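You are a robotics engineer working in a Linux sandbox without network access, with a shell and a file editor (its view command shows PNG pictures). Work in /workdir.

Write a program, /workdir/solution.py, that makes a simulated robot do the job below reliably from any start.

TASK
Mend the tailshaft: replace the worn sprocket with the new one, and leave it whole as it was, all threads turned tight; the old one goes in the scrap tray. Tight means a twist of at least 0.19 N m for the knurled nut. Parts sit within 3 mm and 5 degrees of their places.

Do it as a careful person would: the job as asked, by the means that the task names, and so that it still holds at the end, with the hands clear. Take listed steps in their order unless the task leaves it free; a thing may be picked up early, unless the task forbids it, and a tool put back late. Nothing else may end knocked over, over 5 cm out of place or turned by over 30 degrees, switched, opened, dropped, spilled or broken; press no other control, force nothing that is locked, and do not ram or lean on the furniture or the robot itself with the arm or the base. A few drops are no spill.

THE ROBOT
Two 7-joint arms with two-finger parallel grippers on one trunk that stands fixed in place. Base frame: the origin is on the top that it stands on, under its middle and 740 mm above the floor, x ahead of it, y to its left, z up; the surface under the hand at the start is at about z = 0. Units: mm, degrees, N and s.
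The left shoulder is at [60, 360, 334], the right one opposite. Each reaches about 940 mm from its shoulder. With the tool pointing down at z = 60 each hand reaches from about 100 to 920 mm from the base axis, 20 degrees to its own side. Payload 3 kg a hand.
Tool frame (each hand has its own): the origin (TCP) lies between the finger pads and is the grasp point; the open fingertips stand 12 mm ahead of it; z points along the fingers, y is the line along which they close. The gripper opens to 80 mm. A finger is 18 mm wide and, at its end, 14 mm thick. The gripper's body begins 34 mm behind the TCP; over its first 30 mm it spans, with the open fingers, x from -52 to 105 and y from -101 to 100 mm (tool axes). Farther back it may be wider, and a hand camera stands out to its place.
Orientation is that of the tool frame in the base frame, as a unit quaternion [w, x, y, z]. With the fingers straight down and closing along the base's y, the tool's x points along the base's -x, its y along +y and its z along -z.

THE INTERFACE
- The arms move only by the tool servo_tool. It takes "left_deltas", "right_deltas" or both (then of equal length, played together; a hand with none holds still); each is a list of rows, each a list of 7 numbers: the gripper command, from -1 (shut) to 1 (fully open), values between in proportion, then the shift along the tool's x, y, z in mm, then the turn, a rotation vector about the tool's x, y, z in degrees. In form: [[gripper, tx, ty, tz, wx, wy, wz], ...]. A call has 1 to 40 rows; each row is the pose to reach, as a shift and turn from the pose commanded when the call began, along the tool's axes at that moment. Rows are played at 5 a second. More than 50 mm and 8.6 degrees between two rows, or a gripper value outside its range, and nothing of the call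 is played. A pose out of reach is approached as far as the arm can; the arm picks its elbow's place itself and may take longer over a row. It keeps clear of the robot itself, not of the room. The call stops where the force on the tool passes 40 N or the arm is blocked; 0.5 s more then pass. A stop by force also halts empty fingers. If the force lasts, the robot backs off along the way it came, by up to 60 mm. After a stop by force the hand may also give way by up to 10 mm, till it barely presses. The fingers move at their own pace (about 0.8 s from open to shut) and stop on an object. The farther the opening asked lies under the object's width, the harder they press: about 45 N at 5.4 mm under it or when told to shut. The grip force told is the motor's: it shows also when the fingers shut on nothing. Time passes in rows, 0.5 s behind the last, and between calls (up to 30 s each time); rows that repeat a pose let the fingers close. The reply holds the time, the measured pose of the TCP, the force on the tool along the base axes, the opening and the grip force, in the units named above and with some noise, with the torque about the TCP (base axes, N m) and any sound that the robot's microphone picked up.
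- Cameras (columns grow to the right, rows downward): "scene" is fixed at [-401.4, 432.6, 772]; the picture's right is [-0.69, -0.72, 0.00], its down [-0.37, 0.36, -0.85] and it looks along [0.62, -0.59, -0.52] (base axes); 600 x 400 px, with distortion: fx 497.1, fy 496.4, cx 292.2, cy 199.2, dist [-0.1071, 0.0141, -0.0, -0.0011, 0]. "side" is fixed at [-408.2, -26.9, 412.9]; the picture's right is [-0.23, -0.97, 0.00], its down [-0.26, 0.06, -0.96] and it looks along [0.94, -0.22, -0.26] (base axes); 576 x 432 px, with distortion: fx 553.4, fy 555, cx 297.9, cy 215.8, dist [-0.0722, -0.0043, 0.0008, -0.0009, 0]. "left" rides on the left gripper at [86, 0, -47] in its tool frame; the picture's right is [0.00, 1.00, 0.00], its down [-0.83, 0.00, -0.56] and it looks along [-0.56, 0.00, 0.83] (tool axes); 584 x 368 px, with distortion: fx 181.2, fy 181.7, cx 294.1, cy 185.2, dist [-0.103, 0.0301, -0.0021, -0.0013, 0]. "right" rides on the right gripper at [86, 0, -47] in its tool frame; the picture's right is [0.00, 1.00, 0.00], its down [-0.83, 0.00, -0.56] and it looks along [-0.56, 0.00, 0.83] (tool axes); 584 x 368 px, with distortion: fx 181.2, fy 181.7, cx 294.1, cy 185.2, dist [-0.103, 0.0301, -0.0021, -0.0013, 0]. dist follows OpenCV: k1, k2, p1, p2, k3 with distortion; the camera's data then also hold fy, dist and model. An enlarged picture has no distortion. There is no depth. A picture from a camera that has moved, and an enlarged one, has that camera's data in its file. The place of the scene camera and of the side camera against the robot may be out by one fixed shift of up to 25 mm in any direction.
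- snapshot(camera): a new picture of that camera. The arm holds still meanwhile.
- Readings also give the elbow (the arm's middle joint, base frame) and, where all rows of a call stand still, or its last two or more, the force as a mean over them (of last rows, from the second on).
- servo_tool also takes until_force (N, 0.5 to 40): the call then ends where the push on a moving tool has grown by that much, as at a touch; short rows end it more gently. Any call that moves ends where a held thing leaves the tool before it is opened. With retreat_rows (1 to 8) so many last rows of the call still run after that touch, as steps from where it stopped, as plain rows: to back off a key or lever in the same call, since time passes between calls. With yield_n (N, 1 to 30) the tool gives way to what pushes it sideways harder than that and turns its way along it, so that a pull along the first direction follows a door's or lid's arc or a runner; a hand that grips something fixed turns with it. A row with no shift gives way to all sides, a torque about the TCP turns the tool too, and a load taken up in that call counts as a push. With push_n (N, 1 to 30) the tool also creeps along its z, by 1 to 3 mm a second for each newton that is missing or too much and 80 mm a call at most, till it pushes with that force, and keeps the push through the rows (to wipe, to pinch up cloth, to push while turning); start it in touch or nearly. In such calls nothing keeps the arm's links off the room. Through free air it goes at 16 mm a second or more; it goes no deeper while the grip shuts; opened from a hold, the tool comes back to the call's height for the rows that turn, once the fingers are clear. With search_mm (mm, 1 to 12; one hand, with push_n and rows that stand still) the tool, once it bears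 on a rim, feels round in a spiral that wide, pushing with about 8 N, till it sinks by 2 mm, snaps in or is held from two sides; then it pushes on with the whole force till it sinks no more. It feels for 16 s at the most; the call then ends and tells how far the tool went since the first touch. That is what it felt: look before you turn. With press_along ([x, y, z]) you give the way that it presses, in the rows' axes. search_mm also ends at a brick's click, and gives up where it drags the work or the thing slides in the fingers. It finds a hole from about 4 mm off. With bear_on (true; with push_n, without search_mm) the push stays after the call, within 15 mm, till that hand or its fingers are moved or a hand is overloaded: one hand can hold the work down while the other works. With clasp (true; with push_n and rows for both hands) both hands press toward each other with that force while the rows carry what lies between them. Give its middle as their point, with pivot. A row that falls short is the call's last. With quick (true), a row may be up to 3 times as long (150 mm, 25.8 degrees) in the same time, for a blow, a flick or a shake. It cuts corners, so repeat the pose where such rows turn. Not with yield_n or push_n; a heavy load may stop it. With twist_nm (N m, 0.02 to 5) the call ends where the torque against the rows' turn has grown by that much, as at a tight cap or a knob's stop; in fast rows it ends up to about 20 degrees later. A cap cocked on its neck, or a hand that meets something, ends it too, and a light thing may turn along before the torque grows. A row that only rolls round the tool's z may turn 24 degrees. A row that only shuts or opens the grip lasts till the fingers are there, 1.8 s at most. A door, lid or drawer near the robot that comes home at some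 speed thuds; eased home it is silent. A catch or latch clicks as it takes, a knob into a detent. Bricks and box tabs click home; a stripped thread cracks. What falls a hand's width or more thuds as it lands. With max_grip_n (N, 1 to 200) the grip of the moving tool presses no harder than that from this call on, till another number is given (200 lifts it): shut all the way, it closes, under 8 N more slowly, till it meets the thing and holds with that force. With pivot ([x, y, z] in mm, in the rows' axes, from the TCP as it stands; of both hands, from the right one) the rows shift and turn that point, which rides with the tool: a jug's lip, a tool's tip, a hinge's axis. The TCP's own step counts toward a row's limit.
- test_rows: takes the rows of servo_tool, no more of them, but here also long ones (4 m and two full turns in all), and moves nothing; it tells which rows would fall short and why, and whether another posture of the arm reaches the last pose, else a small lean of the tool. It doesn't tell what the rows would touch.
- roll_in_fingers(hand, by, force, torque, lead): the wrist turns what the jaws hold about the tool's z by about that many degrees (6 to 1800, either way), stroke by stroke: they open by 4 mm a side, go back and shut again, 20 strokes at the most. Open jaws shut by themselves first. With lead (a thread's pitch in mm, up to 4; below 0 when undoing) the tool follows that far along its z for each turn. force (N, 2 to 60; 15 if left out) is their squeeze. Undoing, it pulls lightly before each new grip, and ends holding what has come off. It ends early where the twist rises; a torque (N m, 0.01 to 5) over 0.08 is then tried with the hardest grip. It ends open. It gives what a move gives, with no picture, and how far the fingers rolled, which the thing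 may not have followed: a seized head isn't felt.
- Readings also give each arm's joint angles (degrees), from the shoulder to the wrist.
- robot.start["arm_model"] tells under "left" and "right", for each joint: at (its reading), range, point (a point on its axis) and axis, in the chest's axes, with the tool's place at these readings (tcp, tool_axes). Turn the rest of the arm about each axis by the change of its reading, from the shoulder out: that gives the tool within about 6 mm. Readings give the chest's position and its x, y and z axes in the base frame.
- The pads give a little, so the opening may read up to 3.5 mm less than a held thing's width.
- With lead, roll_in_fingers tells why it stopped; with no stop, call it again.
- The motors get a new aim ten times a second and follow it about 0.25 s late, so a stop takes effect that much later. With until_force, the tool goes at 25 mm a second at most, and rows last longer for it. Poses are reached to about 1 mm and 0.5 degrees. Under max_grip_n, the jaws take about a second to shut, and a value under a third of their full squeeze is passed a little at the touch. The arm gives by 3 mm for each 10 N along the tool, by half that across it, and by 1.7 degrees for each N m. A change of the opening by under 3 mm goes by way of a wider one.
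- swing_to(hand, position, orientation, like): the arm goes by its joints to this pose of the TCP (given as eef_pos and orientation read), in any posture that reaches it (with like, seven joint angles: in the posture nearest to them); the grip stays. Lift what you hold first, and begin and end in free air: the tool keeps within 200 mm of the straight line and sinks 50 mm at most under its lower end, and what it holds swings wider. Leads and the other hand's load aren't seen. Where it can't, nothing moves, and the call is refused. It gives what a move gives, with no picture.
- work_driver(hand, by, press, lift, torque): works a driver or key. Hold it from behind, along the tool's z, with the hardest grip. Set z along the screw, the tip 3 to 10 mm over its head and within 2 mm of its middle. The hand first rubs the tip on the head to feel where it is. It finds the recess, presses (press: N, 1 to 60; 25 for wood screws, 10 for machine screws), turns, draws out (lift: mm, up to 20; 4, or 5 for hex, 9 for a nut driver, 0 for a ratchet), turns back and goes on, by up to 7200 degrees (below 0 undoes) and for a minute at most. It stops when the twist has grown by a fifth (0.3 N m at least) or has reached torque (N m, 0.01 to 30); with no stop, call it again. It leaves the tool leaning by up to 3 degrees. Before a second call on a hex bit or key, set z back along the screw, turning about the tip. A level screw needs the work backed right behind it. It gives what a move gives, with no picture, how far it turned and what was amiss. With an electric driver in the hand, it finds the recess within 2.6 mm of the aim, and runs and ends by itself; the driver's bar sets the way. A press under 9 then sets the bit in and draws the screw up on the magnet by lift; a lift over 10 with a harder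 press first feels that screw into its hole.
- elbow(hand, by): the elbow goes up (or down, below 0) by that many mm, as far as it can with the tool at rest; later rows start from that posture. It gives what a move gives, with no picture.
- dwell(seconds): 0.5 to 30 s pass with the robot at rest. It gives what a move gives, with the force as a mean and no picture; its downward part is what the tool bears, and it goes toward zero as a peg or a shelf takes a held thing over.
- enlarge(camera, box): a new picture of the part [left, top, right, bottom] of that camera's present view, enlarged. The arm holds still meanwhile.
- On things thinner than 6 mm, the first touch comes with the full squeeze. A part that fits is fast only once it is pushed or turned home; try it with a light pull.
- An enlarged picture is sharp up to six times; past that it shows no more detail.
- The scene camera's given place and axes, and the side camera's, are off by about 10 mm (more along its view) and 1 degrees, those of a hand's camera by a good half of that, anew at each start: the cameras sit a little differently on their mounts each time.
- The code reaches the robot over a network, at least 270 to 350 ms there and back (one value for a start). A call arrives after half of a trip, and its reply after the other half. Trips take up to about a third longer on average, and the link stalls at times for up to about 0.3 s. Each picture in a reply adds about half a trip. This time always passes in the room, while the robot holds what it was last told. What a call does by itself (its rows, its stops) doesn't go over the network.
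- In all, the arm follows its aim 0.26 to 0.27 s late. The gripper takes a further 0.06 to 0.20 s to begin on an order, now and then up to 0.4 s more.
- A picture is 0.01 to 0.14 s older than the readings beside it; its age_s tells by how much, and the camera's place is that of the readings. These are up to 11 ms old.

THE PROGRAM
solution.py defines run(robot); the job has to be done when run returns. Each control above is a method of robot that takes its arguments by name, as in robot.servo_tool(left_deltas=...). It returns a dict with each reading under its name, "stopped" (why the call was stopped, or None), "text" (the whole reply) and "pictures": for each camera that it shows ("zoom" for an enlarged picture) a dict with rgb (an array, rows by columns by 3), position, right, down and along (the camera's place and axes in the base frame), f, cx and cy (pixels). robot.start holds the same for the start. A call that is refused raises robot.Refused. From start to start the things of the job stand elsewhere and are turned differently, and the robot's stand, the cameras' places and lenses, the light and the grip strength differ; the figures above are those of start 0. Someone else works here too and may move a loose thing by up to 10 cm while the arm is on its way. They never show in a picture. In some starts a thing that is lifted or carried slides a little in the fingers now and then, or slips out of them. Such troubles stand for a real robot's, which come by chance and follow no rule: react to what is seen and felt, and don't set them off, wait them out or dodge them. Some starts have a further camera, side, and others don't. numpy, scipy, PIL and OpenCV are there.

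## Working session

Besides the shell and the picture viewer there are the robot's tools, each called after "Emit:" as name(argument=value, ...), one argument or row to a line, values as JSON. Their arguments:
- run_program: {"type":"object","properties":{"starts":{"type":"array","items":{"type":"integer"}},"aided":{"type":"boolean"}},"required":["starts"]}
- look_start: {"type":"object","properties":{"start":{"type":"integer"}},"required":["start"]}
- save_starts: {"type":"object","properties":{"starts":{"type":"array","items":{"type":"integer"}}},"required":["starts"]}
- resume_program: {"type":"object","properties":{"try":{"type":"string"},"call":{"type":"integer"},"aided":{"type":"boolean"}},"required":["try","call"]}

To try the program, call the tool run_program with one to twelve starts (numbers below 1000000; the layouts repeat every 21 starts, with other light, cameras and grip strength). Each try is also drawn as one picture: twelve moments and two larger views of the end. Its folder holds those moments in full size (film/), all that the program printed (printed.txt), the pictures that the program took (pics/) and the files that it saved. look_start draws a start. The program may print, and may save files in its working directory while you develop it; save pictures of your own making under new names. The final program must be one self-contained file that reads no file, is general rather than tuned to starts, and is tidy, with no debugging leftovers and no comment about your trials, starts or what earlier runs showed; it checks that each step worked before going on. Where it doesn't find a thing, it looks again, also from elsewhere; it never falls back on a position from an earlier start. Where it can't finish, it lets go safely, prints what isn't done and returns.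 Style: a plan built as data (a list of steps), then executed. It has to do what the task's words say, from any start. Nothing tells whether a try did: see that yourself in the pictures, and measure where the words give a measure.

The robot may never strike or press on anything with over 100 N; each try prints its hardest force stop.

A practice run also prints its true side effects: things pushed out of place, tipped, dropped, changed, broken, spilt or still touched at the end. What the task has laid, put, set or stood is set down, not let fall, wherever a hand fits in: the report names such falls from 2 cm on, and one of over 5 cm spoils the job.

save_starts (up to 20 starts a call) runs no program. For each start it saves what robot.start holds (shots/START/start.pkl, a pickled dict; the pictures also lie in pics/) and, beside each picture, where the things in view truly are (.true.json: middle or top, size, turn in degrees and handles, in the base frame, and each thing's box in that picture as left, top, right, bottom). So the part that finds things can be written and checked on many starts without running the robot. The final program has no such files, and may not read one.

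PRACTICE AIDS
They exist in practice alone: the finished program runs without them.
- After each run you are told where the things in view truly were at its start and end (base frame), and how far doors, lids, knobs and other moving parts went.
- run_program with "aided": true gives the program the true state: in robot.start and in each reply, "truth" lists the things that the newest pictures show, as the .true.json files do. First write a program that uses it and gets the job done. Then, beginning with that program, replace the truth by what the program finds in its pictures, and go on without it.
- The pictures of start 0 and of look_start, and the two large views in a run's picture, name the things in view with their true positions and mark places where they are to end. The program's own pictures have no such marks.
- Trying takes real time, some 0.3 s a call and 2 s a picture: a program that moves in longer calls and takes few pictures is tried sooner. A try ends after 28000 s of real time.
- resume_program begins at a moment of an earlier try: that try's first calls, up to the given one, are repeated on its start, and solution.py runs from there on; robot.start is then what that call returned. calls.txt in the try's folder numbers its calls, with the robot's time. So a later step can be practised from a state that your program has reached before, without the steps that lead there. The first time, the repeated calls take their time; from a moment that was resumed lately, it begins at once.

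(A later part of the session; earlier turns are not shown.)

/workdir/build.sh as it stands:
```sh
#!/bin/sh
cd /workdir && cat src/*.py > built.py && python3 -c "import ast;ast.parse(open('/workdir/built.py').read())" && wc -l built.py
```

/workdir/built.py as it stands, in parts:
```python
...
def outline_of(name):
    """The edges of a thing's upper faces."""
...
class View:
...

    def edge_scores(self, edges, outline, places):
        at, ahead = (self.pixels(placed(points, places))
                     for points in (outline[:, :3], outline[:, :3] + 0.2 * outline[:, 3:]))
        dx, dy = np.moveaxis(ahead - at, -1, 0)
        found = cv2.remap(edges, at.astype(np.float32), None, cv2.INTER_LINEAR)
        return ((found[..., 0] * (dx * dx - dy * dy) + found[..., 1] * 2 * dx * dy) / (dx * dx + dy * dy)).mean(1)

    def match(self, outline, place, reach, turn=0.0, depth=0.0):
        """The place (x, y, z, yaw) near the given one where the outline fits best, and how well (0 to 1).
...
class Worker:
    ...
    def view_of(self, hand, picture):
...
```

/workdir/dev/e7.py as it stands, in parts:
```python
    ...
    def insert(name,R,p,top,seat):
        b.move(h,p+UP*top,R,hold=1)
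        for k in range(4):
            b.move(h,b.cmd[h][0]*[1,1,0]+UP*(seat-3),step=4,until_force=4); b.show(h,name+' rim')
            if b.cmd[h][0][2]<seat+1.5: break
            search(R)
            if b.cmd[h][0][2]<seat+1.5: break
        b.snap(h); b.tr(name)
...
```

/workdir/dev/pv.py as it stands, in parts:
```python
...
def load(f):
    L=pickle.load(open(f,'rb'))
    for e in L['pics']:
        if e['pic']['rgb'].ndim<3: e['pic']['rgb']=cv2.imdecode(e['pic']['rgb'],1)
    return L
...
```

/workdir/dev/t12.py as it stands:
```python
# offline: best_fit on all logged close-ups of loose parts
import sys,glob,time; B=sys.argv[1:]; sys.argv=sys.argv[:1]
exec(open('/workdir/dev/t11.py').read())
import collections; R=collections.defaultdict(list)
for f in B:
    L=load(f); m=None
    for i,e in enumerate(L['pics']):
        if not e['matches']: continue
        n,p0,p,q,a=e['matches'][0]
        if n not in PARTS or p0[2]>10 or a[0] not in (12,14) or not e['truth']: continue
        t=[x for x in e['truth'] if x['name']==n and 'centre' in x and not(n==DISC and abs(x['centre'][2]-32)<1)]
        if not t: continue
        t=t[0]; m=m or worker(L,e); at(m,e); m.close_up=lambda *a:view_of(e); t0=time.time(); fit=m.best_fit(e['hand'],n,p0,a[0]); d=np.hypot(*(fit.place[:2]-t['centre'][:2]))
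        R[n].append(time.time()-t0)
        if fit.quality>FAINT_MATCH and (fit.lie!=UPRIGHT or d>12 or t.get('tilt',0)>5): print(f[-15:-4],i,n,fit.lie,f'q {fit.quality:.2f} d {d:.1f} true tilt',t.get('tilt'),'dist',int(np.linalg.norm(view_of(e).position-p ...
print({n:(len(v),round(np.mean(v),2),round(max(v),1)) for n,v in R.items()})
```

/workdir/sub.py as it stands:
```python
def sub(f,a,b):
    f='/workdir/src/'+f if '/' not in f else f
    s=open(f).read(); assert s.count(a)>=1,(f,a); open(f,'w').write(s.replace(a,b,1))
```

View /workdir/viz/a.png

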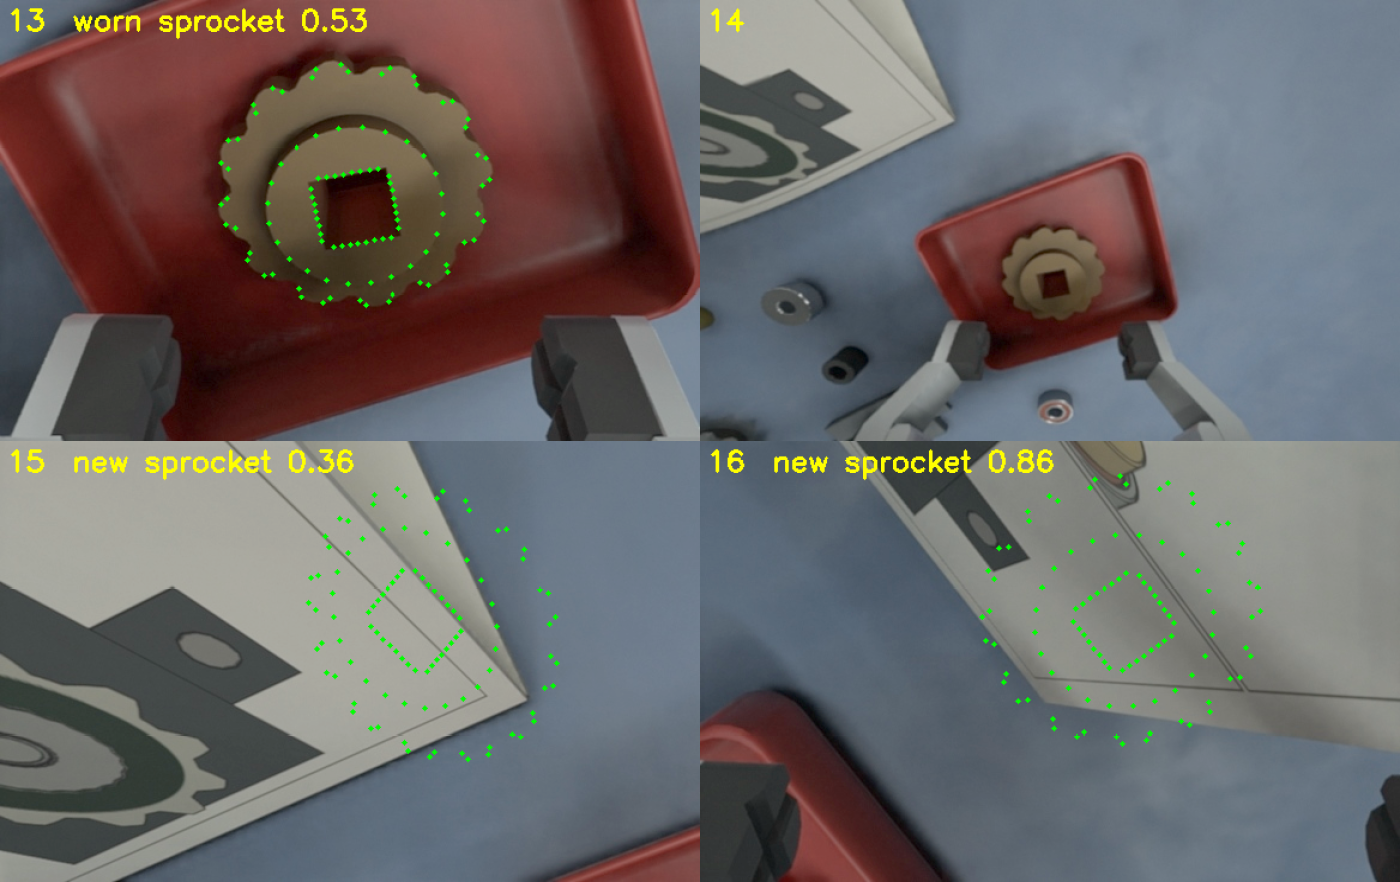

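```bash
cd /workdir; ls runs/030* | head -30; grep -n -B2 -A40 "search ('new sprocket'" runs/030_start62/log.txt | cut -c1-220 | head -120
```

```text
runs/030_start42:
calls.txt
film
film.png
log.pkl
log.txt
pics
printed.txt
solution.py

runs/030_start44:
calls.txt
film
film.png
log.pkl
log.txt
pics
printed.txt
solution.py

runs/030_start46:
calls.txt
film
film.png
log.pkl
log.txt
pics
printed.txt
solution.py

226- 367.4     match worn sprocket from [449.3 -315.5 4.0 -153.0] -> [448.8 -316.0 4.0 -154.2] q 0.53 true [450.0, -316.0, 18.0] yaw -153.0 tilt 0 upright
227- 367.4 ===== put the new sprocket on
228: 367.4 search ('new sprocket',)
229- 367.4   #158 snapshot l  pic 14  cpu 0.6
230- 367.4     sightings scrap tray 1 views ['[450.5 -315.5 0.0 125.8] 0.81', '[357.5 -365.0 0.0 80.1] 0.56', '[353.0 -275.0 0.0 167.4] 0.43'] true [451.0, -316.0, 15.0] yaw -54.0 tilt 0
231- 367.4     sightings new sprocket 1 views ['[535.5 -198.8 0.0 0.0] 0.51', '[385.6 -131.4 0.0 0.0] 0.23', '[335.1 -141.4 0.0 0.0] 0.23'] true [178.0, -54.0, 14.0] yaw 106.0 tilt 0
232- 367.4   #159 enlarge l  pic 15  
233- 367.4     match new sprocket from [535.5 -198.8 0.0 0.0] -> [538.4 -208.0 0.0 147.5] q 0.31 true [178.0, -54.0, 14.0] yaw 106.0 tilt 0 on edge
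234- 367.4 approach right [538.4 -208.0 110.0 90.0 25.0] rise 0 cost 25
235- 375.5   #160 swing_to l  [311.1 -87.9 449.8 145.5 -12.9] w 57.8 F [-1.2 -0.3 0.2] q [42, 9, 42, 103, -58, 112, 42]  cpu 1.5
236- 377.4   #161 swing_to l  [244.5 -7.2 631.2 170.7 -25.3] w 57.8 F [0.4 -0.3 0.3] q [34, -17, 39, 93, -30, 113, 44]  
237- 379.7   #162 swing_to l  [477.5 155.0 624.9 -165.6 2.8] w 57.8 F [0.4 0.4 -0.7] q [21, -14, 0, 92, 10, 98, 37]  
238- 382.1   #163 swing_to r  [558.2 -293.5 367.5 127.0 20.5] w 80.2 F [-1.3 -0.3 -0.5] q [18, -14, -19, 132, 36, 57, 28]  
239- 384.1   #164 swing_to r  [538.6 -208.2 110.0 89.8 24.9] w 80.2 F [0.8 0.2 -0.6] q [24, 16, -9, 136, 54, 34, 58]  
240- 384.1   #165 enlarge r  pic 16  
241- 384.1     match new sprocket from [538.4 -208.0 0.0 147.5] -> [555.0 -192.2 0.0 -143.6] q 0.73 true [178.0, -54.0, 14.0] yaw 106.0 tilt 0 on edge
242- 384.1 recover ()
243- 388.0   #166 servo_tool r deltas=1 [538.0 -208.0 110.2 89.9 24.9] w 80.2 F [-0.3 0.1 0.0]  cpu 2.2
244- 388.0 ===== put the new sprocket on
245: 388.0 search ('new sprocket',)
246- 388.0   #167 snapshot r  pic 17  
247- 388.0     sightings scrap tray 1 views ['[462.5 -302.4 0.0 121.5] 0.66', '[516.2 -368.9 0.0 129.4] 0.58', '[402.5 -365.0 0.0 68.1] 0.45'] true [451.0, -316.0, 15.0] yaw -54.0 tilt 0
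248- 388.0     sightings new sprocket 1 views ['[338.0 -302.5 0.0 0.0] 0.37', '[562.0 -191.7 0.0 0.0] 0.33', '[279.2 -197.8 0.0 0.0] 0.32'] true [178.0, -54.0, 14.0] yaw 106.0 tilt 0
249- 388.0 approach right [555.0 -252.2 230.0 150.0 30.0] rise 0 cost 6
250- 390.6   #168 swing_to r  [595.7 -399.3 199.0 80.4 21.2] w 80.2 F [-0.6 -0.8 -0.4] q [14, 8, -21, 132, 40, 39, 59]  cpu 0.6
251- 392.8   #169 swing_to r  [555.2 -252.1 230.0 150.1 30.1] w 80.2 F [0.3 0.4 0.2] q [8, 14, -2, 114, 18, 78, 28]  
252- 392.8   #170 snapshot r  pic 18  
253- 392.8     sightings scrap tray 1 views ['[447.5 -302.0 0.0 124.2] 0.84', '[507.5 -384.5 0.0 122.5] 0.39', '[409.3 -219.5 0.0 39.8] 0.27'] true [451.0, -316.0, 15.0] yaw -54.0 tilt 0
254- 392.8     sightings new sprocket 1 views ['[560.0 -580.0 0.0 0.0] 0.37', '[147.9 -355.6 0.0 0.0] 0.35', '[824.1 -101.6 0.0 0.0] 0.35'] true [178.0, -54.0, 14.0] yaw 106.0 tilt 0
255- 392.8 approach right [495.0 -192.2 300.0 120.0 30.0] rise 0 cost 5
256- 395.4   #171 swing_to r  [495.1 -191.7 300.3 119.8 29.9] w 80.2 F [-0.2 0.4 -0.3] q [-4, -6, 14, 131, 32, 69, 56]  
257- 395.4   #172 snapshot r  pic 19  
258- 395.4     sightings scrap tray 1 views ['[452.0 -300.5 0.0 125.8] 0.80', '[489.5 -369.5 0.0 36.8] 0.34', '[387.5 -342.5 0.0 122.3] 0.31'] true [451.0, -316.0, 15.0] yaw -54.0 tilt 0
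259- 395.4     sightings new sprocket 1 views ['[182.0 -38.5 0.0 0.0] 0.87', '[885.0 -223.0 0.0 0.0] 0.54', '[243.8 -620.3 0.0 0.0] 0.46'] true [178.0, -54.0, 14.0] yaw 106.0 tilt 0
260- 395.4   #173 enlarge r  pic 20  
261- 395.4     match new sprocket from [885.0 -223.0 0.0 0.0] -> [890.2 -209.8 0.0 -85.5] q 0.19 true [178.0, -54.0, 14.0] yaw 106.0 tilt 0 on edge
262- 395.4   #174 enlarge r  pic 21  cpu 1.0
263- 395.4     match new sprocket from [182.0 -38.5 0.0 0.0] -> [184.8 -38.9 0.0 15.9] q 0.59 true [178.0, -54.0, 14.0] yaw 106.0 tilt 0 upright
264- 395.4 pick new sprocket left tilt 45 w 70.0 pose [187.2 -39.5 21.3 165.9 45.0] cost 10
265- 395.4 approach left [187.2 -39.5 21.3 165.9 45.0] rise 40 cost 10
266- 402.5   #175 swing_to r  [475.8 -155.8 605.3 -133.8 -18.9] w 80.2 F [-0.7 -0.5 0.2] q [39, -23, -15, 107, 11, 82, -20]  cpu 1.0
267- 404.7   #176 swing_to l  [187.0 -39.5 61.3 165.6 45.1] w 57.8 F [1.0 0.3 0.4] q [55, 26, 6, 129, 32, 63, 22]  
268- 404.7   #177 test_rows l deltas=1   
269- 406.6   #178 servo_tool l deltas=1 [187.2 -39.5 61.4 165.6 45.0] w 79.7 F [-0.5 -0.3 1.2]  
270- 406.6   #179 enlarge l  pic 22  
271- 406.6     match new sprocket from [184.8 -38.9 0.0 15.9] -> [176.7 -53.7 0.0 16.9] q 0.61 true [178.0, -54.0, 14.0] yaw 106.0 tilt 0 upright
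272- 406.6 pick new sprocket left tilt 45 w 70.0 pose [179.1 -53.0 21.3 196.9 45.0] cost 8
273- 406.6 approach left [179.1 -53.0 21.3 196.9 45.0] rise 40 cost 8
274- 409.4   #180 swing_to l  [179.6 -53.1 61.3 -163.2 44.8] w 79.7 F [-0.1 -0.1 -0.1] q [41, 23, 20, 139, 54, 46, 29]  cpu 0.6
275- 409.4   #181 test_rows l deltas=1   
276- 411.0   #182 servo_tool l deltas=1 [179.4 -53.1 61.1 -163.3 44.9] w 79.7 F [-0.6 0.6 0.1]  
277- 411.0   #183 enlarge l  pic 23  
278- 411.0     match new sprocket from [176.7 -53.7 0.0 16.9] -> [176.8 -53.9 0.0 14.3] q 0.62 true [178.0, -54.0, 14.0] yaw 106.0 tilt 0 upright
279- 414.7   #184 servo_tool l deltas=6 until_force=5 [179.3 -53.4 21.1 -165.7 45.0] w 79.7 F [0.1 0.1 -0.3]  
280- 416.6   #185 servo_tool l deltas=2 max_grip_n=30.0 [179.3 -53.3 21.2 -165.7 44.9] w 69.4 F [0.4 -0.7 1.3]  
281- 419.2   #186 servo_tool l deltas=4 until_force=15 [179.0 -53.5 61.9 -165.7 44.9] w 69.4 F [0.5 0.4 -1.3]  
282- 419.2 slide_on ()
283- 419.2 approach left [223.7 -199.5 59.3 224.6 45.0] rise 108 cost 6
284- 422.4   #187 servo_tool l deltas=11 [223.4 -199.9 165.7 -135.4 45.3] w 69.4 F [-0.2 -0.1 -1.5]  
285- 423.5   #188 swing_to l  [223.4 -199.8 166.8 -135.3 45.2] w 69.4 F [0.3 -0.8 -0.2] q [44, 20, 23, 126, 65, 38, 56]  
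```

```bash
cd /workdir; ls runs/*/log.pkl data/k/*.pkl | wc -l; ls runs/*/log.pkl | tr '\n' ' '; ls data/k; cat dev/t11.py; cat dev/qs.py; cat sub.py; cat dev/lg.sh
```

```text
126
runs/014_start0/log.pkl runs/014_start1/log.pkl runs/014_start13/log.pkl runs/014_start15/log.pkl runs/014_start18/log.pkl runs/014_start2/log.pkl runs/014_start3/log.pkl runs/014_start7/log.pkl runs/014_start8/log.pkl runs/014_start9/log.pkl runs/015_start5/log.pkl runs/016_start11/log.pkl runs/016_start5/log.pkl runs/016_start9/log.pkl runs/017_start5/log.pkl runs/018_start0/log.pkl runs/018_start14/log.pkl runs/018_start18/log.pkl runs/018_start2/log.pkl runs/018_start8/log.pkl runs/018_start9/log.pkl runs/019_start0/log.pkl runs/019_start11/log.pkl runs/019_start12/log.pkl runs/019_start7/log.pkl runs/020_start1/log.pkl runs/020_start10/log.pkl runs/020_start11/log.pkl runs/020_start12/log.pkl runs/020_start13/log.pkl runs/020_start15/log.pkl runs/020_start3/log.pkl runs/020_start4/log.pkl runs/020_start6/log.pkl runs/020_start7/log.pkl runs/020_start8/log.pkl runs/020_start9/log.pkl runs/021_start1/log.pkl runs/021_start12/log.pkl runs/021_start5/log.pkl runs/022_start10/log.pkl runs/022_start11/log.pkl runs/022_start13/log.pkl runs/022_start14/log.pkl runs/022_start15/log.pkl runs/022_start16/log.pkl runs/022_start17/log.pkl runs/022_start19/log.pkl runs/022_start2/log.pkl runs/022_start20/log.pkl runs/022_start6/log.pkl runs/022_start9/log.pkl runs/026_start15/log.pkl runs/026_start19/log.pkl runs/026_start21/log.pkl runs/026_start22/log.pkl runs/026_start24/log.pkl runs/026_start25/log.pkl runs/026_start26/log.pkl runs/026_start28/log.pkl runs/026_start29/log.pkl runs/026_start30/log.pkl runs/026_start33/log.pkl runs/026_start39/log.pkl runs/027_start23/log.pkl runs/027_start25/log.pkl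 runs/027_start27/log.pkl runs/027_start31/log.pkl runs/027_start32/log.pkl runs/027_start34/log.pkl runs/027_start35/log.pkl runs/027_start36/log.pkl runs/027_start37/log.pkl runs/027_start38/log.pkl runs/027_start39/log.pkl runs/027_start40/log.pkl runs/028_start36/log.pkl runs/028_start41/log.pkl runs/028_start43/log.pkl runs/028_start47/log.pkl runs/028_start49/log.pkl runs/028_start60/log.pkl runs/029_start44/log.pkl runs/029_start45/log.pkl runs/029_start50/log.pkl runs/029_start51/log.pkl runs/029_start54/log.pkl runs/029_start56/log.pkl runs/030_start42/log.pkl runs/030_start44/log.pkl runs/030_start46/log.pkl runs/030_start48/log.pkl runs/030_start52/log.pkl runs/030_start53/log.pkl runs/030_start55/log.pkl runs/030_start57/log.pkl runs/030_start58/log.pkl runs/030_start59/log.pkl runs/030_start61/log.pkl runs/030_start62/log.pkl 027_start23.pkl
027_start25.pkl
027_start27.pkl
027_start31.pkl
027_start32.pkl
027_start34.pkl
027_start35.pkl
027_start36.pkl
027_start37.pkl
027_start38.pkl
027_start39.pkl
027_start40.pkl
028_start36.pkl
028_start41.pkl
028_start43.pkl
028_start47.pkl
028_start49.pkl
028_start60.pkl
029_start44.pkl
029_start45.pkl
029_start50.pkl
029_start51.pkl
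029_start54.pkl
029_start56.pkl
030_start46.pkl
030_start62.pkl
# offline: replay of logged pictures through the Worker's own methods
import sys; A=sys.argv[1:]; sys.argv=sys.argv[:1]
exec(open('/workdir/dev/pv.py').read())
from scipy.spatial.transform import Rotation as Rot
def worker(L,e):
    st={'pictures':L['start']}
    for h in HANDS:
        q=np.array(L['start_joints'][h]); p,R=tool_place(*link_frames(h,q)); x,y,z,w=Rot.from_matrix(R).as_quat()
        st.update({h+'_joint angles':q,h+'_eef_pos':p,h+'_orientation':[w,x,y,z],h+'_gripper_width':80})
    r=type('R',(),dict(start=st,Refused=KeyError))(); m=Mender(r); m.mounts=L['mounts']; m.room.leaflet=L['leaflet']; m.room.add_view(L['low']); m.room.places=dict(L['places'])
    at(m,e); return m
def at(m,e):
    rep=m.arms.reply=dict(m.arms.reply); h=e['hand']; x,y,z,w=Rot.from_matrix(e['tool'][1]).as_quat()
    rep.update({h+'_eef_pos':e['tool'][0],h+'_orientation':[w,x,y,z],h+'_gripper_width':e['width'],**{k+'_joint angles':v for k,v in e['joints'].items()}})
if __name__=='__main__' and A and A[0]=='mask':
    L=load(A[1]); T=[]; name=globals()[A[2]]
    for i in map(int,A[3:]):
        e=L['pics'][i]; m=worker(L,e); v=m.view_of(e['hand'],e['pic']); im=tile(e,i,584,False)
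        im[~v.colours['any'][1:-1,1:-1]]//=2; im[v.colours['thing'][1:-1,1:-1]&~cv2.erode(v.colours['thing'][1:-1,1:-1].astype('u1'),np.ones((3,3))).astype(bool)]=(255,0,255)
        for p,s in sightings([v],name,m.room.vacant(name),CELL):
            u=tuple(v.pixels(p[None,:3])[0].round().astype(int).tolist()); cv2.circle(im,u,9,(0,255,0)); cv2.putText(im,f'{s:.2f}',(u[0]+9,u[1]),0,.45,(0,255,255))
        T.append(im)
    montage(T,2)
import glob,re,numpy as np,collections
T=collections.defaultdict(list);F=collections.defaultdict(list)
for f in sorted(glob.glob('runs/02[2-9]*/log.txt')+glob.glob('runs/0[3-9]*/log.txt')):
    grp=[];prev=''
    def flush():
        if grp:
            q,n,d,z,t,tilt,ctx=max(grp); 
            if z<30: (T if d<12 else F)[n].append((q,f.split('/')[1][:3]+'_'+f.split('/')[1][9:],t,tilt,ctx))
        grp.clear()
    for l in open(f):
        m=re.match(r'\s*([\d.]+)\s+match (.+?) from .* -> \[([-\d.]+) ([-\d.]+) ([-\d.]+) .*q ([\d.]+) true \[([-\d.]+), ([-\d.]+), ([-\d.]+)\].*tilt (\S+)',l)
        if m: grp.append((float(m[6]),m[2],np.hypot(float(m[3])-float(m[7]),float(m[4])-float(m[8])),float(m[5]),m[1],m[10],prev))
        else:
            flush()
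            if re.match(r'\s*[\d.]+ (search|pick|calibrate|confirm|=====)',l): prev=l.split()[1][0]
for n in T:
    t=sorted(T[n]); f=sorted(F[n])[::-1]
    print(n,len(t),'true low:',[f'{x[0]}{x[4]}:{x[1]}@{x[2]}/{x[3]}' for x in t[:7]],'pct',np.percentile([x[0] for x in t],[10,50]).round(2))
    print('   false',len(f),[f'{x[0]}{x[4]}:{x[1]}' for x in f[:12]])
def sub(f,a,b):
    f='/workdir/src/'+f if '/' not in f else f
    s=open(f).read(); assert s.count(a)>=1,(f,a); open(f,'w').write(s.replace(a,b,1))
#!/bin/sh
# usage: dev/lg.sh rundir [from to]   compact log;  no range: only the notable lines
f=/workdir/runs/$1/log.txt
if [ -n "$2" ]; then awk -v a=$2 -v b=$3 '{t=$1+0; if (t>=a && t<=b) print}' $f | grep -v "test_rows . deltas=[0-9]* *$" | sed 's/servo_tool/sv/; s/deltas=/n/; s/stopped in row/row/; s/([a-z]* hand)//; s/  */ /g' | cut -c1-${W:-190}
else grep -E "=====|TROUBLE|REFUSED s[ev]|!!|Trace|Error|search \(|wriggle|short|calibrate|confirm|force on the tool passed|blocked|left the" $f | sed 's/servo_tool/sv/; s/deltas=/n/; s/  */ /g; s/===== //' | cut -c1-${W:-170} | awk '/^ ?[0-9.]+ (take|put|lay|find|measure|tighten|see) /{printf "%s:%s ", int($1), substr($2,1,1) substr($4,1,2) substr($5,1,3); next} {print ""; print}' | grep -v '^$'; echo; fi
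```

```bash
cd /workdir; awk '$1>150 && $1<260' runs/030_start46/log.txt | cut -c1-200 | head -120; cat src/50_motion.py
```

```text
 150.6   #63 swing_to l  [222.4 -202.4 159.1 120.2 0.4] w 50.0 F [0.4 0.0 -0.2] q [67, 20, 7, 119, -3, 41, 16]  
 150.6   #64 test_rows l deltas=1   
 152.7   #65 servo_tool l deltas=1 [222.3 -202.4 159.4 119.7 0.3] w 48.2 F [0.8 0.3 0.0]  
 154.5   #66 servo_tool l deltas=3 until_force=5 [222.4 -202.6 138.4 119.7 0.3] w 48.2 F [0.1 0.1 -0.4]  
 157.6   #67 servo_tool l deltas=7 max_grip_n=45 [222.2 -201.8 138.1 35.7 0.1] w 34.6 F [-0.9 2.5 1.1]  
 160.3   #68 servo_tool l deltas=9 [221.4 -202.1 138.3 -156.3 -0.2] w 35.5 F [-0.8 4.7 1.6]  
 161.5   #69 servo_tool l deltas=1 until_force=4 [221.4 -202.1 138.3 -156.3 -0.2] w 35.6 F [0.4 0.0 -0.4] STOP stopped in row 1 (left hand): touch 
 162.6   #70 servo_tool l deltas=1 until_force=20 [221.4 -202.1 138.3 -156.3 -0.2] w 35.6 F [0.4 0.5 0.1]  
 167.3   #71 servo_tool l deltas=11 max_grip_n=45 [221.6 -202.3 138.6 36.0 0.1] w 35.1 F [-0.7 0.4 0.1]  
 170.5   #72 servo_tool l deltas=9 [222.6 -201.5 138.7 -156.5 -0.0] w 35.7 F [2.0 1.5 0.5]  
 171.7   #73 servo_tool l deltas=1 until_force=4 [222.6 -201.5 138.7 -156.5 -0.0] w 35.7 F [1.2 -0.2 0.2] STOP stopped in row 1 (left hand): touch 
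 172.7   #74 servo_tool l deltas=1 until_force=20 [222.6 -201.5 138.7 -156.5 -0.0] w 35.7 F [0.7 0.1 0.1]  
 177.0   #75 servo_tool l deltas=11 max_grip_n=30.0 [222.0 -202.2 137.8 36.0 -0.3] w 35.0 F [0.6 -0.3 0.1]  
 179.6   #76 servo_tool l deltas=9 [221.8 -202.0 138.0 -156.2 -0.1] w 35.3 F [0.7 -0.4 1.0]  
 180.8   #77 servo_tool l deltas=1 until_force=4 [221.8 -202.0 138.0 -156.2 -0.1] w 35.7 F [0.8 0.8 -0.5] STOP stopped in row 1 (left hand): touch 
 181.9   #78 servo_tool l deltas=1 until_force=20 [221.8 -202.0 138.0 -156.2 -0.1] w 35.7 F [0.8 0.0 -0.3]  
 186.2   #79 servo_tool l deltas=11 max_grip_n=30.0 [222.1 -202.1 138.3 36.0 -0.2] w 35.0 F [-0.3 1.1 0.4]  
 188.9   #80 servo_tool l deltas=9 [222.5 -201.8 138.5 -156.1 -0.0] w 35.8 F [-0.8 4.6 0.8]  
 190.2   #81 servo_tool l deltas=1 until_force=4 [222.5 -201.8 138.5 -156.1 -0.0] w 35.5 F [-0.7 0.4 -0.3] STOP stopped in row 1 (left hand): touch 
 191.2   #82 servo_tool l deltas=1 until_force=20 [222.5 -201.8 138.5 -156.1 -0.0] w 35.5 F [-0.6 0.2 -0.1]  
 195.7   #83 servo_tool l deltas=11 max_grip_n=30.0 [222.0 -202.3 138.6 36.1 0.1] w 34.9 F [0.1 0.7 0.1]  
 198.3   #84 servo_tool l deltas=9 [222.5 -201.8 138.5 -156.5 -0.0] w 35.7 F [0.0 3.6 1.9]  
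 199.6   #85 servo_tool l deltas=1 until_force=4 [222.4 -201.7 138.5 -156.5 -0.0] w 35.4 F [0.1 0.6 0.2] STOP stopped in row 1 (left hand): touch 
 200.6   #86 servo_tool l deltas=1 until_force=20 [222.5 -201.8 138.5 -156.5 -0.0] w 35.4 F [-0.8 2.6 0.5]  
 205.3   #87 servo_tool l deltas=11 max_grip_n=30.0 [221.9 -202.1 137.8 36.0 0.3] w 35.3 F [0.3 -0.2 0.5]  
 207.9   #88 servo_tool l deltas=9 [222.2 -201.7 137.8 -156.2 -0.0] w 35.6 F [0.9 -1.0 0.0]  
 209.1   #89 servo_tool l deltas=1 until_force=4 [222.2 -201.7 137.8 -156.3 -0.0] w 35.5 F [-0.1 1.0 0.3] STOP stopped in row 1 (left hand): touch 
 210.2   #90 servo_tool l deltas=1 until_force=20 [222.2 -201.7 137.8 -156.3 -0.0] w 35.5 F [0.5 0.4 -0.1]  
 214.4   #91 servo_tool l deltas=11 max_grip_n=30.0 [222.5 -201.8 138.1 35.7 -0.0] w 35.0 F [-0.6 -0.6 0.7]  
 215.8   #92 servo_tool l deltas=9 [222.8 -201.6 138.1 48.3 -0.3] w 35.2 F [0.6 -0.1 -0.5] STOP stopped in row 4 (left hand): the force on the tool passed its limit at 40 N (the readings are from afte
 217.1   #93 servo_tool l deltas=1 until_force=4 [222.8 -201.6 138.1 48.2 -0.3] w 35.2 F [0.3 0.2 0.2] STOP stopped in row 1 (left hand): touch 
 218.1   #94 servo_tool l deltas=1 until_force=20 [222.8 -201.6 138.1 48.2 -0.3] w 35.2 F [0.4 0.3 0.2]  
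 220.9   #95 servo_tool l deltas=4 max_grip_n=30.0 [222.3 -202.0 138.3 36.1 0.2] w 35.1 F [0.1 0.4 0.0]  
 223.6   #96 servo_tool l deltas=9 [222.1 -201.9 138.1 -156.3 -0.2] w 35.5 F [-0.5 0.8 0.5]  
 224.8   #97 servo_tool l deltas=1 until_force=4 [222.1 -201.9 138.1 -156.3 -0.2] w 35.6 F [-0.1 0.8 -0.2] STOP stopped in row 1 (left hand): touch 
 225.8   #98 servo_tool l deltas=1 until_force=20 [222.1 -201.9 138.1 -156.3 -0.2] w 35.6 F [0.2 0.1 -0.6]  
 230.2   #99 servo_tool l deltas=11 max_grip_n=30.0 [222.2 -202.0 138.3 35.9 0.2] w 34.9 F [0.0 0.6 -0.1]  
 232.9   #100 servo_tool l deltas=9 [222.2 -201.8 137.9 -156.3 -0.1] w 35.5 F [1.5 -0.3 -0.4]  
 234.1   #101 servo_tool l deltas=1 until_force=4 [222.2 -201.8 137.9 -156.3 -0.1] w 35.4 F [0.6 0.5 -0.5] STOP stopped in row 1 (left hand): touch 
 235.1   #102 servo_tool l deltas=1 until_force=20 [222.2 -201.8 137.9 -156.3 -0.1] w 35.4 F [0.6 -0.2 1.1]  
 239.3   #103 servo_tool l deltas=11 max_grip_n=30.0 [222.1 -202.1 138.5 36.0 0.1] w 34.9 F [0.8 0.7 -0.1]  
 242.0   #104 servo_tool l deltas=9 [221.7 -202.0 138.0 -156.0 0.1] w 35.5 F [1.3 0.3 0.2]  
 243.2   #105 servo_tool l deltas=1 until_force=4 [221.7 -202.0 138.0 -156.0 0.1] w 35.4 F [0.6 -0.9 0.6] STOP stopped in row 1 (left hand): touch 
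 244.2   #106 servo_tool l deltas=1 until_force=20 [221.7 -202.0 138.0 -156.0 0.1] w 35.4 F [-0.1 0.0 -0.9]  
 248.4   #107 servo_tool l deltas=11 max_grip_n=30.0 [222.0 -202.1 138.2 36.1 0.3] w 35.3 F [0.4 0.8 0.3]  
 252.4   #108 servo_tool l deltas=9 [222.1 -201.9 138.1 -156.2 -0.0] w 35.5 F [-0.2 0.5 -0.6]  
 254.2   #109 servo_tool l deltas=1 until_force=4 [222.0 -202.0 143.0 -156.0 -0.1] w 35.5 F [0.5 -0.7 -0.4]  
 255.8   #110 servo_tool l deltas=2 until_force=15 [222.0 -201.7 159.5 -156.0 -0.1] w 35.5 F [-0.7 -0.6 -1.5]  
 255.8 set_down ('bench',)
 255.8 approach left [380.0 -240.0 13.6 210.0 0.0] rise 40 cost 16
 258.7   #111 servo_tool l deltas=10 [380.7 -239.0 53.2 -150.1 -0.0] w 35.5 F [1.0 -0.2 -0.5]  
 259.9   #112 swing_to l  [379.6 -240.1 53.1 -150.1 -0.1] w 35.5 F [0.3 0.3 -0.6] q [64, 45, -2, 95, 2, 40, 91]  
 259.9   #113 test_rows l deltas=1   


# ---------------------------------------------------------------- talking to the robot

class Arms:
    """Sends moves, and keeps the newest readings and the pose that each hand was last told."""

    def __init__(self, robot):
        self.robot, self.reply = robot, robot.start
        self.aim = {hand: self.place(hand) for hand in HANDS}
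        self.opening = {hand: 80.0 for hand in HANDS}

    def call(self, method, **arguments):
        try:
            reply = getattr(self.robot, method)(**arguments)
        except self.robot.Refused as refusal:
            raise Refusal(f"{method} was refused ({refusal})") from None
        if "left_eef_pos" in reply:
            self.reply = reply
        return reply

    def joints(self, hand):
        return np.array(self.reply[f"{hand}_joint angles"], float)

    def width(self, hand):
        return self.reply[f"{hand}_gripper_width"]

    def place(self, hand):
        w, x, y, z = self.reply[f"{hand}_orientation"]
        return np.array(self.reply[f"{hand}_eef_pos"], float), Rotation.from_quat([x, y, z, w]).as_matrix()

    def pose(self, hand):
        return pose_from(*self.place(hand))

    def aimed(self, hand):
        return pose_from(*self.aim[hand])

    def rows(self, hand, positions, axes, openings=None):
        start, frame = self.aim[hand]
        openings = np.full(len(positions), self.opening[hand] if openings is None else openings)
        turns = Rotation.from_matrix(frame.T @ axes).as_rotvec(degrees=True)
        rows = np.column_stack([np.clip(openings / 40 - 1, -1, 1), (positions - start) @ frame, turns])
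        return {f"{hand}_deltas": rows.round(4).tolist()}

    def send(self, hand, positions, axes, openings=None, **options):
        """Go through the tool places; gives the reason if the hand did not get to the last one."""
        reply = self.call("servo_tool", **self.rows(hand, positions, axes, openings), **options)
        stop = reply["stopped"] or ("out of reach" if "out of reach" in reply["text"] else None)
        upright = max(np.ptp(positions[:, :2], axis=0).max(), 60 * np.ptp(axes, axis=0).max()) < 0.5
        self.aim[hand] = positions[-1], axes[-1]
        if openings is not None:
            self.opening[hand] = openings[-1]
        if stop and "on the row's line" in stop and upright:
            self.aim[hand] = np.append(positions[-1, :2], self.pose(hand)[2]), axes[-1]
        elif stop or "push_n" in options or "yield_n" in options:
            self.aim[hand] = self.place(hand)
        return stop

    def play(self, hand, poses, openings=None, **options):
        return self.send(hand, poses[:, :3], tool_axes(poses), openings, **options)

    def stay(self, hand, count, **options):
        return self.send(hand, *(np.array([each] * count) for each in self.aim[hand]), **options)

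    def upright_line(self, hand, z, step, gentle=0.0):
        """Tool places straight up or down to a height, in short steps over the last gentle mm."""
        position, axes = self.aim[hand]
        way = z - position[2]
        left = np.concatenate([np.arange(abs(way) - step, gentle, -step), np.arange(min(gentle, abs(way)), 0, -2), [0]])
        return position + np.outer(way - np.sign(way) * left, UP), np.array([axes] * len(left))

    def can_sink(self, hand, z):
        return "fall short" not in self.call("test_rows", **self.rows(hand, *self.upright_line(hand, z, 40)))["text"]

    def set_jaws(self, hand, opening):
        self.opening[hand] = float(min(opening, 80.0))
        self.stay(hand, 1)

    def twist(self, hand, angle, torque):
        """Turn the nut on by an angle, or till it is tight; gives the reason for a stop."""
        reply = self.call("roll_in_fingers", hand=hand, by=float(angle), force=25, lead=PITCH, torque=torque)
        self.aim[hand], self.opening[hand] = self.place(hand), self.width(hand)
        return reply["stopped"]

    def swing(self, hand, joints, pose=None):
        """Go by the joints to a posture, in shorter legs if need be; pose is where exactly its tool is meant to be."""
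        position, axes = tool_place(*link_frames(hand, joints)) if pose is None else (pose[:3], tool_axes(pose))
        x, y, z, w = Rotation.from_matrix(axes).as_quat().tolist()
        try:
            self.call("swing_to", hand=hand, position=position.tolist(), orientation=[w, x, y, z], like=joints.tolist())
        except Refusal:
            if np.abs(joints - self.joints(hand)).max() < 8:
                raise
            return self.swing(hand, (self.joints(hand) + joints) / 2) and self.swing(hand, joints, pose)
        arrived = not self.reply["stopped"] and np.linalg.norm(self.place(hand)[0] - position) < 5
        self.aim[hand] = (position, axes) if arrived else self.place(hand)
        found, meant = arm_centres(hand, np.array([self.joints(hand), joints]))[:, FREE_LINKS]
        return arrived and np.linalg.norm(found - meant, axis=1).max() < 40
```

```bash
cd /workdir; W=230 dev/lg.sh 030_start46 95 152
```

```text
 99.1 #43 sv l n11 max_grip_n=30.0 [223.1 -201.9 134.4 -39.0 0.1] w 34.5 F [2.6 0.8 0.0] 
 101.8 #44 sv l n9 [222.7 -201.5 135.2 129.1 0.1] w 34.5 F [2.2 4.8 3.3] 
 106.4 #45 sv l n11 max_grip_n=30.0 [223.0 -201.9 134.9 -38.9 0.3] w 35.6 F [1.9 1.0 -0.1] 
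 109.0 #46 sv l n9 [222.8 -201.7 135.7 128.9 0.2] w 35.6 F [1.2 5.9 3.2] 
 113.7 #47 sv l n11 max_grip_n=30.0 [222.9 -201.5 136.1 -39.0 -0.1] w 34.8 F [0.9 3.3 0.9] 
 116.4 #48 sv l n9 [222.5 -201.5 136.6 129.1 -0.2] w 34.7 F [1.9 5.5 3.4] 
 121.0 #49 sv l n11 max_grip_n=30.0 [222.9 -201.8 136.2 -39.2 -0.0] w 35.2 F [3.3 1.7 0.0] 
 123.8 #50 sv l n9 [222.6 -201.5 137.0 129.0 -0.2] w 35.2 F [1.6 5.0 3.3] 
 128.4 #51 sv l n11 max_grip_n=30.0 [222.9 -201.8 137.2 -38.9 0.2] w 35.2 F [1.2 4.3 0.5] 
 131.0 #52 sv l n9 [222.7 -201.7 137.9 128.7 0.3] w 35.2 F [-0.8 3.5 3.1] 
 132.3 #53 sv l n1 until_force=4 [222.7 -201.7 137.9 128.7 0.3] w 34.6 F [0.8 0.3 0.6] STOP row 1 : touch 
 133.3 #54 sv l n1 until_force=20 [222.7 -201.7 137.9 128.8 0.3] w 34.6 F [-0.5 4.2 1.5] 
 137.9 #55 sv l n11 max_grip_n=30.0 [223.1 -202.0 138.3 -38.9 0.1] w 35.3 F [1.9 0.3 -0.6] 
 140.8 #56 sv l n9 [222.1 -201.7 139.1 129.3 0.3] w 35.3 F [2.0 4.9 3.0] 
 141.8 #57 sv l n1 until_force=4 [222.2 -201.8 141.2 129.2 0.3] w 35.3 F [0.8 2.6 -0.6] 
 143.4 #58 sv l n2 until_force=15 [221.8 -202.4 159.7 129.1 0.2] w 27.3 F [0.5 0.5 -0.9] 
 143.4 set_down ('bench',)
 143.4 approach left [380.0 -240.0 13.6 195.0 0.0] rise 40 cost 22
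 144.7 #59 sv l n14 [222.1 -201.9 159.7 129.2 0.1] w 0.1 F [0.4 -0.3 0.3] STOP row 1 : the held thing left the tool; the commanded pose is now the measured one 
 144.7 TROUBLE in approach : the knurled nut has left the fingers
 144.7 TROUBLE in set_down : the knurled nut has left the fingers
 144.7 recover ()
 146.3 #60 sv l n1 [221.8 -202.1 159.6 129.2 0.1] w 50.0 F [0.1 0.5 0.3] 
 148.6 #61 sv l n4 until_force=20 [222.3 -202.2 190.3 129.2 0.1] w 50.0 F [-0.5 -1.0 0.5] 
 148.6 ===== take the knurled nut off
 148.6 search ('knurled nut',)
 148.6 #62 enlarge l pic 10 
 148.6 match knurled nut from [222.2 -202.4 114.5 -44.8] -> [222.9 -203.0 114.5 -44.8] q 0.19 true [223.0, -202.0, 133.0] yaw -36.0 tilt 0
 148.6 match knurled nut from [222.2 -202.4 124.7 -44.8] -> [222.7 -202.9 124.7 -44.8] q 0.64 true [223.0, -202.0, 133.0] yaw -36.0 tilt 0
 148.6 match knurled nut from [222.2 -202.4 130.0 -44.8] -> [220.7 -198.8 130.0 -44.8] q 0.28 true [223.0, -202.0, 133.0] yaw -36.0 tilt 0
 148.6 unscrew ()
 148.6 approach left [222.2 -202.4 138.3 120.0 0.0] rise 21 cost 30
 150.6 #63 swing_to l [222.4 -202.4 159.1 120.2 0.4] w 50.0 F [0.4 0.0 -0.2] q [67, 20, 7, 119, -3, 41, 16] 
```

```bash
cd /workdir; cp built.py dev/built_030.py; python3 - <<'E'
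import sys; sys.path.insert(0,'/workdir')
from sub import sub
sub('60_vision.py','''    def edge_scores(self, edges, outline, places):
''','''    def edge_scores(self, edges, outline, places):
        """How well the outline follows the edges at each place; what one straight edge would give does not count."""
''')
sub('60_vision.py','''        found = cv2.remap(edges, at.astype(np.float32), None, cv2.INTER_LINEAR)
        return ((found[..., 0] * (dx * dx - dy * dy) + found[..., 1] * 2 * dx * dy) / (dx * dx + dy * dy)).mean(1)
''','''        ways = np.array([dx * dx - dy * dy, 2 * dx * dy]) / (dx * dx + dy * dy)
        found = np.moveaxis(cv2.remap(edges, at.astype(np.float32), None, cv2.INTER_LINEAR), -1, 0)
        return (found * (ways - ways.mean(2, keepdims=True))).sum(0).mean(1)
''')
E
./build.sh
cat > dev/t13.py <<'E'
# offline: replay logged upright matches with the present score; compare with the logged result
import sys,glob,time; B=sys.argv[1:]; sys.argv=sys.argv[:1]
exec(open('/workdir/dev/pv.py').read())
import collections; R=collections.defaultdict(list)
for f in B:
    L=load(f)
    for i,e in enumerate(L['pics']):
        if not e['matches']: continue
        n,p0,p,q,a=e['matches'][0]
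        if q<0.3 or (len(e['matches'])==3 and p0[2]>30): continue
        v=view_of(e); p2,q2=v.match(outline_of(n),p0,*a)
        R[n].append((q2/q,np.hypot(*(p2-p)[:2]),abs(p2[3]-p[3]),q2,q))
for n,v in R.items():
    v=np.array(v); print(n,len(v),'ratio min/med',np.round([v[:,0].min(),np.median(v[:,0])],2).tolist(),'shift med/max',np.round([np.median(v[:,1]),v[:,1].max()],2).tolist(),'turn max',v[:,2].max().round(1),'lowest',np.round(v[np.argsort(v[:,3])[:4],3:],2).tolist())
E
time python3 dev/t13.py runs/030*/log.pkl runs/029*/log.pkl
```

```text
1858 built.py
knurled nut 164 ratio min/med [0.57, 0.99] shift med/max [0.0, 0.63] turn max 0.0 lowest [[0.18, 0.31], [0.34, 0.32], [0.41, 0.42], [0.42, 0.44]]
new sprocket 74 ratio min/med [0.68, 1.0] shift med/max [0.0, 1.15] turn max 4.2 lowest [[0.37, 0.55], [0.4, 0.45], [0.42, 0.51], [0.42, 0.49]]
tailshaft 18 ratio min/med [0.81, 0.91] shift med/max [0.2, 3.48] turn max 179.9 lowest [[0.4, 0.44], [0.41, 0.51], [0.43, 0.48], [0.43, 0.47]]
worn sprocket 71 ratio min/med [0.73, 0.99] shift med/max [0.0, 0.18] turn max 3.1 lowest [[0.33, 0.45], [0.34, 0.45], [0.35, 0.46], [0.36, 0.39]]
guide disc 28 ratio min/med [0.73, 0.97] shift med/max [0.0, 0.21] turn max 1.0 lowest [[0.59, 0.8], [0.59, 0.8], [0.63, 0.85], [0.63, 0.86]]
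spacer sleeve 25 ratio min/med [0.86, 0.99] shift med/max [0.0, 0.15] turn max 0.0 lowest [[0.56, 0.56], [0.58, 0.58], [0.58, 0.59], [0.59, 0.59]]
shaft bearing 28 ratio min/med [0.78, 0.97] shift med/max [0.0, 0.73] turn max 0.0 lowest [[0.35, 0.38], [0.4, 0.51], [0.41, 0.48], [0.5, 0.58]]
thrust collar 38 ratio min/med [0.91, 0.98] shift med/max [0.0, 0.19] turn max 0.0 lowest [[0.64, 0.65], [0.66, 0.72], [0.69, 0.69], [0.71, 0.72]]
real	2m24.105s
user	2m21.372s
sys	0m10.476s
```

```bash
cd /workdir; python3 - <<'E'
import sys; sys.path.insert(0,'/workdir')
from sub import sub
sub('60_vision.py','''at each place; what one straight edge would give does not count."""''','''at each place; it counts for less where it shows as a mere line."""''')
sub('60_vision.py','''        return (found * (ways - ways.mean(2, keepdims=True))).sum(0).mean(1)
''','''        return (found * ways).sum(0).mean(1) * np.minimum(1, 2.5 * (1 - np.hypot(*ways.mean(2))))
''')
E
./build.sh; (python3 dev/t13.py runs/030*/log.pkl runs/029*/log.pkl > /tmp/a.txt &  python3 dev/t12.py runs/030*/log.pkl runs/029_start44/log.pkl runs/027_start39/log.pkl runs/026_start39/log.pkl > /tmp/b.txt; wait); cat /tmp/a.txt /tmp/b.txt
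```

```text
1858 built.py
knurled nut 164 ratio min/med [0.91, 1.0] shift med/max [0.0, 0.49] turn max 0.0 lowest [[0.31, 0.31], [0.32, 0.32], [0.41, 0.42], [0.43, 0.43]]
new sprocket 74 ratio min/med [0.99, 1.0] shift med/max [0.0, 0.22] turn max 4.2 lowest [[0.45, 0.45], [0.49, 0.49], [0.49, 0.49], [0.51, 0.51]]
tailshaft 18 ratio min/med [0.97, 0.99] shift med/max [0.0, 4.61] turn max 0.5 lowest [[0.44, 0.44], [0.47, 0.33], [0.47, 0.47], [0.49, 0.48]]
worn sprocket 71 ratio min/med [0.99, 1.0] shift med/max [0.0, 0.18] turn max 0.9 lowest [[0.4, 0.39], [0.42, 0.42], [0.44, 0.44], [0.45, 0.45]]
guide disc 28 ratio min/med [0.94, 0.98] shift med/max [0.0, 0.21] turn max 1.0 lowest [[0.66, 0.7], [0.67, 0.71], [0.7, 0.73], [0.7, 0.73]]
spacer sleeve 25 ratio min/med [0.98, 1.0] shift med/max [0.0, 0.12] turn max 0.0 lowest [[0.57, 0.56], [0.58, 0.58], [0.58, 0.59], [0.59, 0.59]]
shaft bearing 28 ratio min/med [0.99, 1.0] shift med/max [0.0, 0.65] turn max 0.0 lowest [[0.38, 0.38], [0.48, 0.48], [0.51, 0.51], [0.52, 0.52]]
thrust collar 38 ratio min/med [0.98, 1.0] shift med/max [0.0, 0.19] turn max 0.0 lowest [[0.64, 0.65], [0.69, 0.69], [0.71, 0.72], [0.71, 0.72]]
start57/log 31 shaft bearing upright q 0.38 d 2.9 true tilt 180 dist 225
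start57/log 32 shaft bearing upright q 0.64 d 0.7 true tilt 180 dist 245
start57/log 33 shaft bearing upright q 0.72 d 1.2 true tilt 180 dist 153
start58/log 14 new sprocket on edge q 0.25 d 168.1 true tilt 0 dist 356
start61/log 22 guide disc upright q 0.25 d 249.9 true tilt 0 dist 263
start61/log 31 thrust collar upright q 0.76 d 1.5 true tilt 180 dist 319
start61/log 32 thrust collar upright q 0.76 d 1.2 true tilt 180 dist 153
start62/log 21 new sprocket upright q 0.59 d 16.6 true tilt 0 dist 492
start62/log 32 worn sprocket on edge q 0.26 d 21.7 true tilt 0 dist 407
start44/log 11 knurled nut upright q 0.31 d 288.3 true tilt 30 dist 311
start44/log 13 knurled nut upright q 0.43 d 221.7 true tilt 30 dist 365
start44/log 30 guide disc upright q 0.25 d 19.9 true tilt 0 dist 127
start44/log 49 knurled nut leaning q 0.55 d 5.5 true tilt 30 dist 369
start44/log 54 knurled nut upside down q 0.39 d 218.2 true tilt 30 dist 661
start44/log 56 knurled nut upside down q 0.39 d 218.1 true tilt 30 dist 661
start44/log 58 knurled nut upright q 0.45 d 220.4 true tilt 30 dist 661
start44/log 60 knurled nut upright q 0.45 d 220.6 true tilt 30 dist 661
start44/log 62 knurled nut upright q 0.46 d 220.6 true tilt 30 dist 661
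start44/log 64 knurled nut upright q 0.46 d 220.6 true tilt 30 dist 661
start39/log 32 knurled nut upside down q 0.40 d 715.9 true tilt 90 dist 678
{'worn sprocket': (60, np.float64(0.73), 1.1), 'new sprocket': (50, np.float64(0.62), 1.2), 'guide disc': (23, np.float64(0.68), 1.8), 'spacer sleeve': (16, np.float64(0.07), 0.1), 'shaft bearing': (22, np.float64(0.44), 2.6), 'thrust collar': (17, np.float64(0.07), 0.1), 'knurled nut': (43, np.float64(1.99), 4.2)}
```

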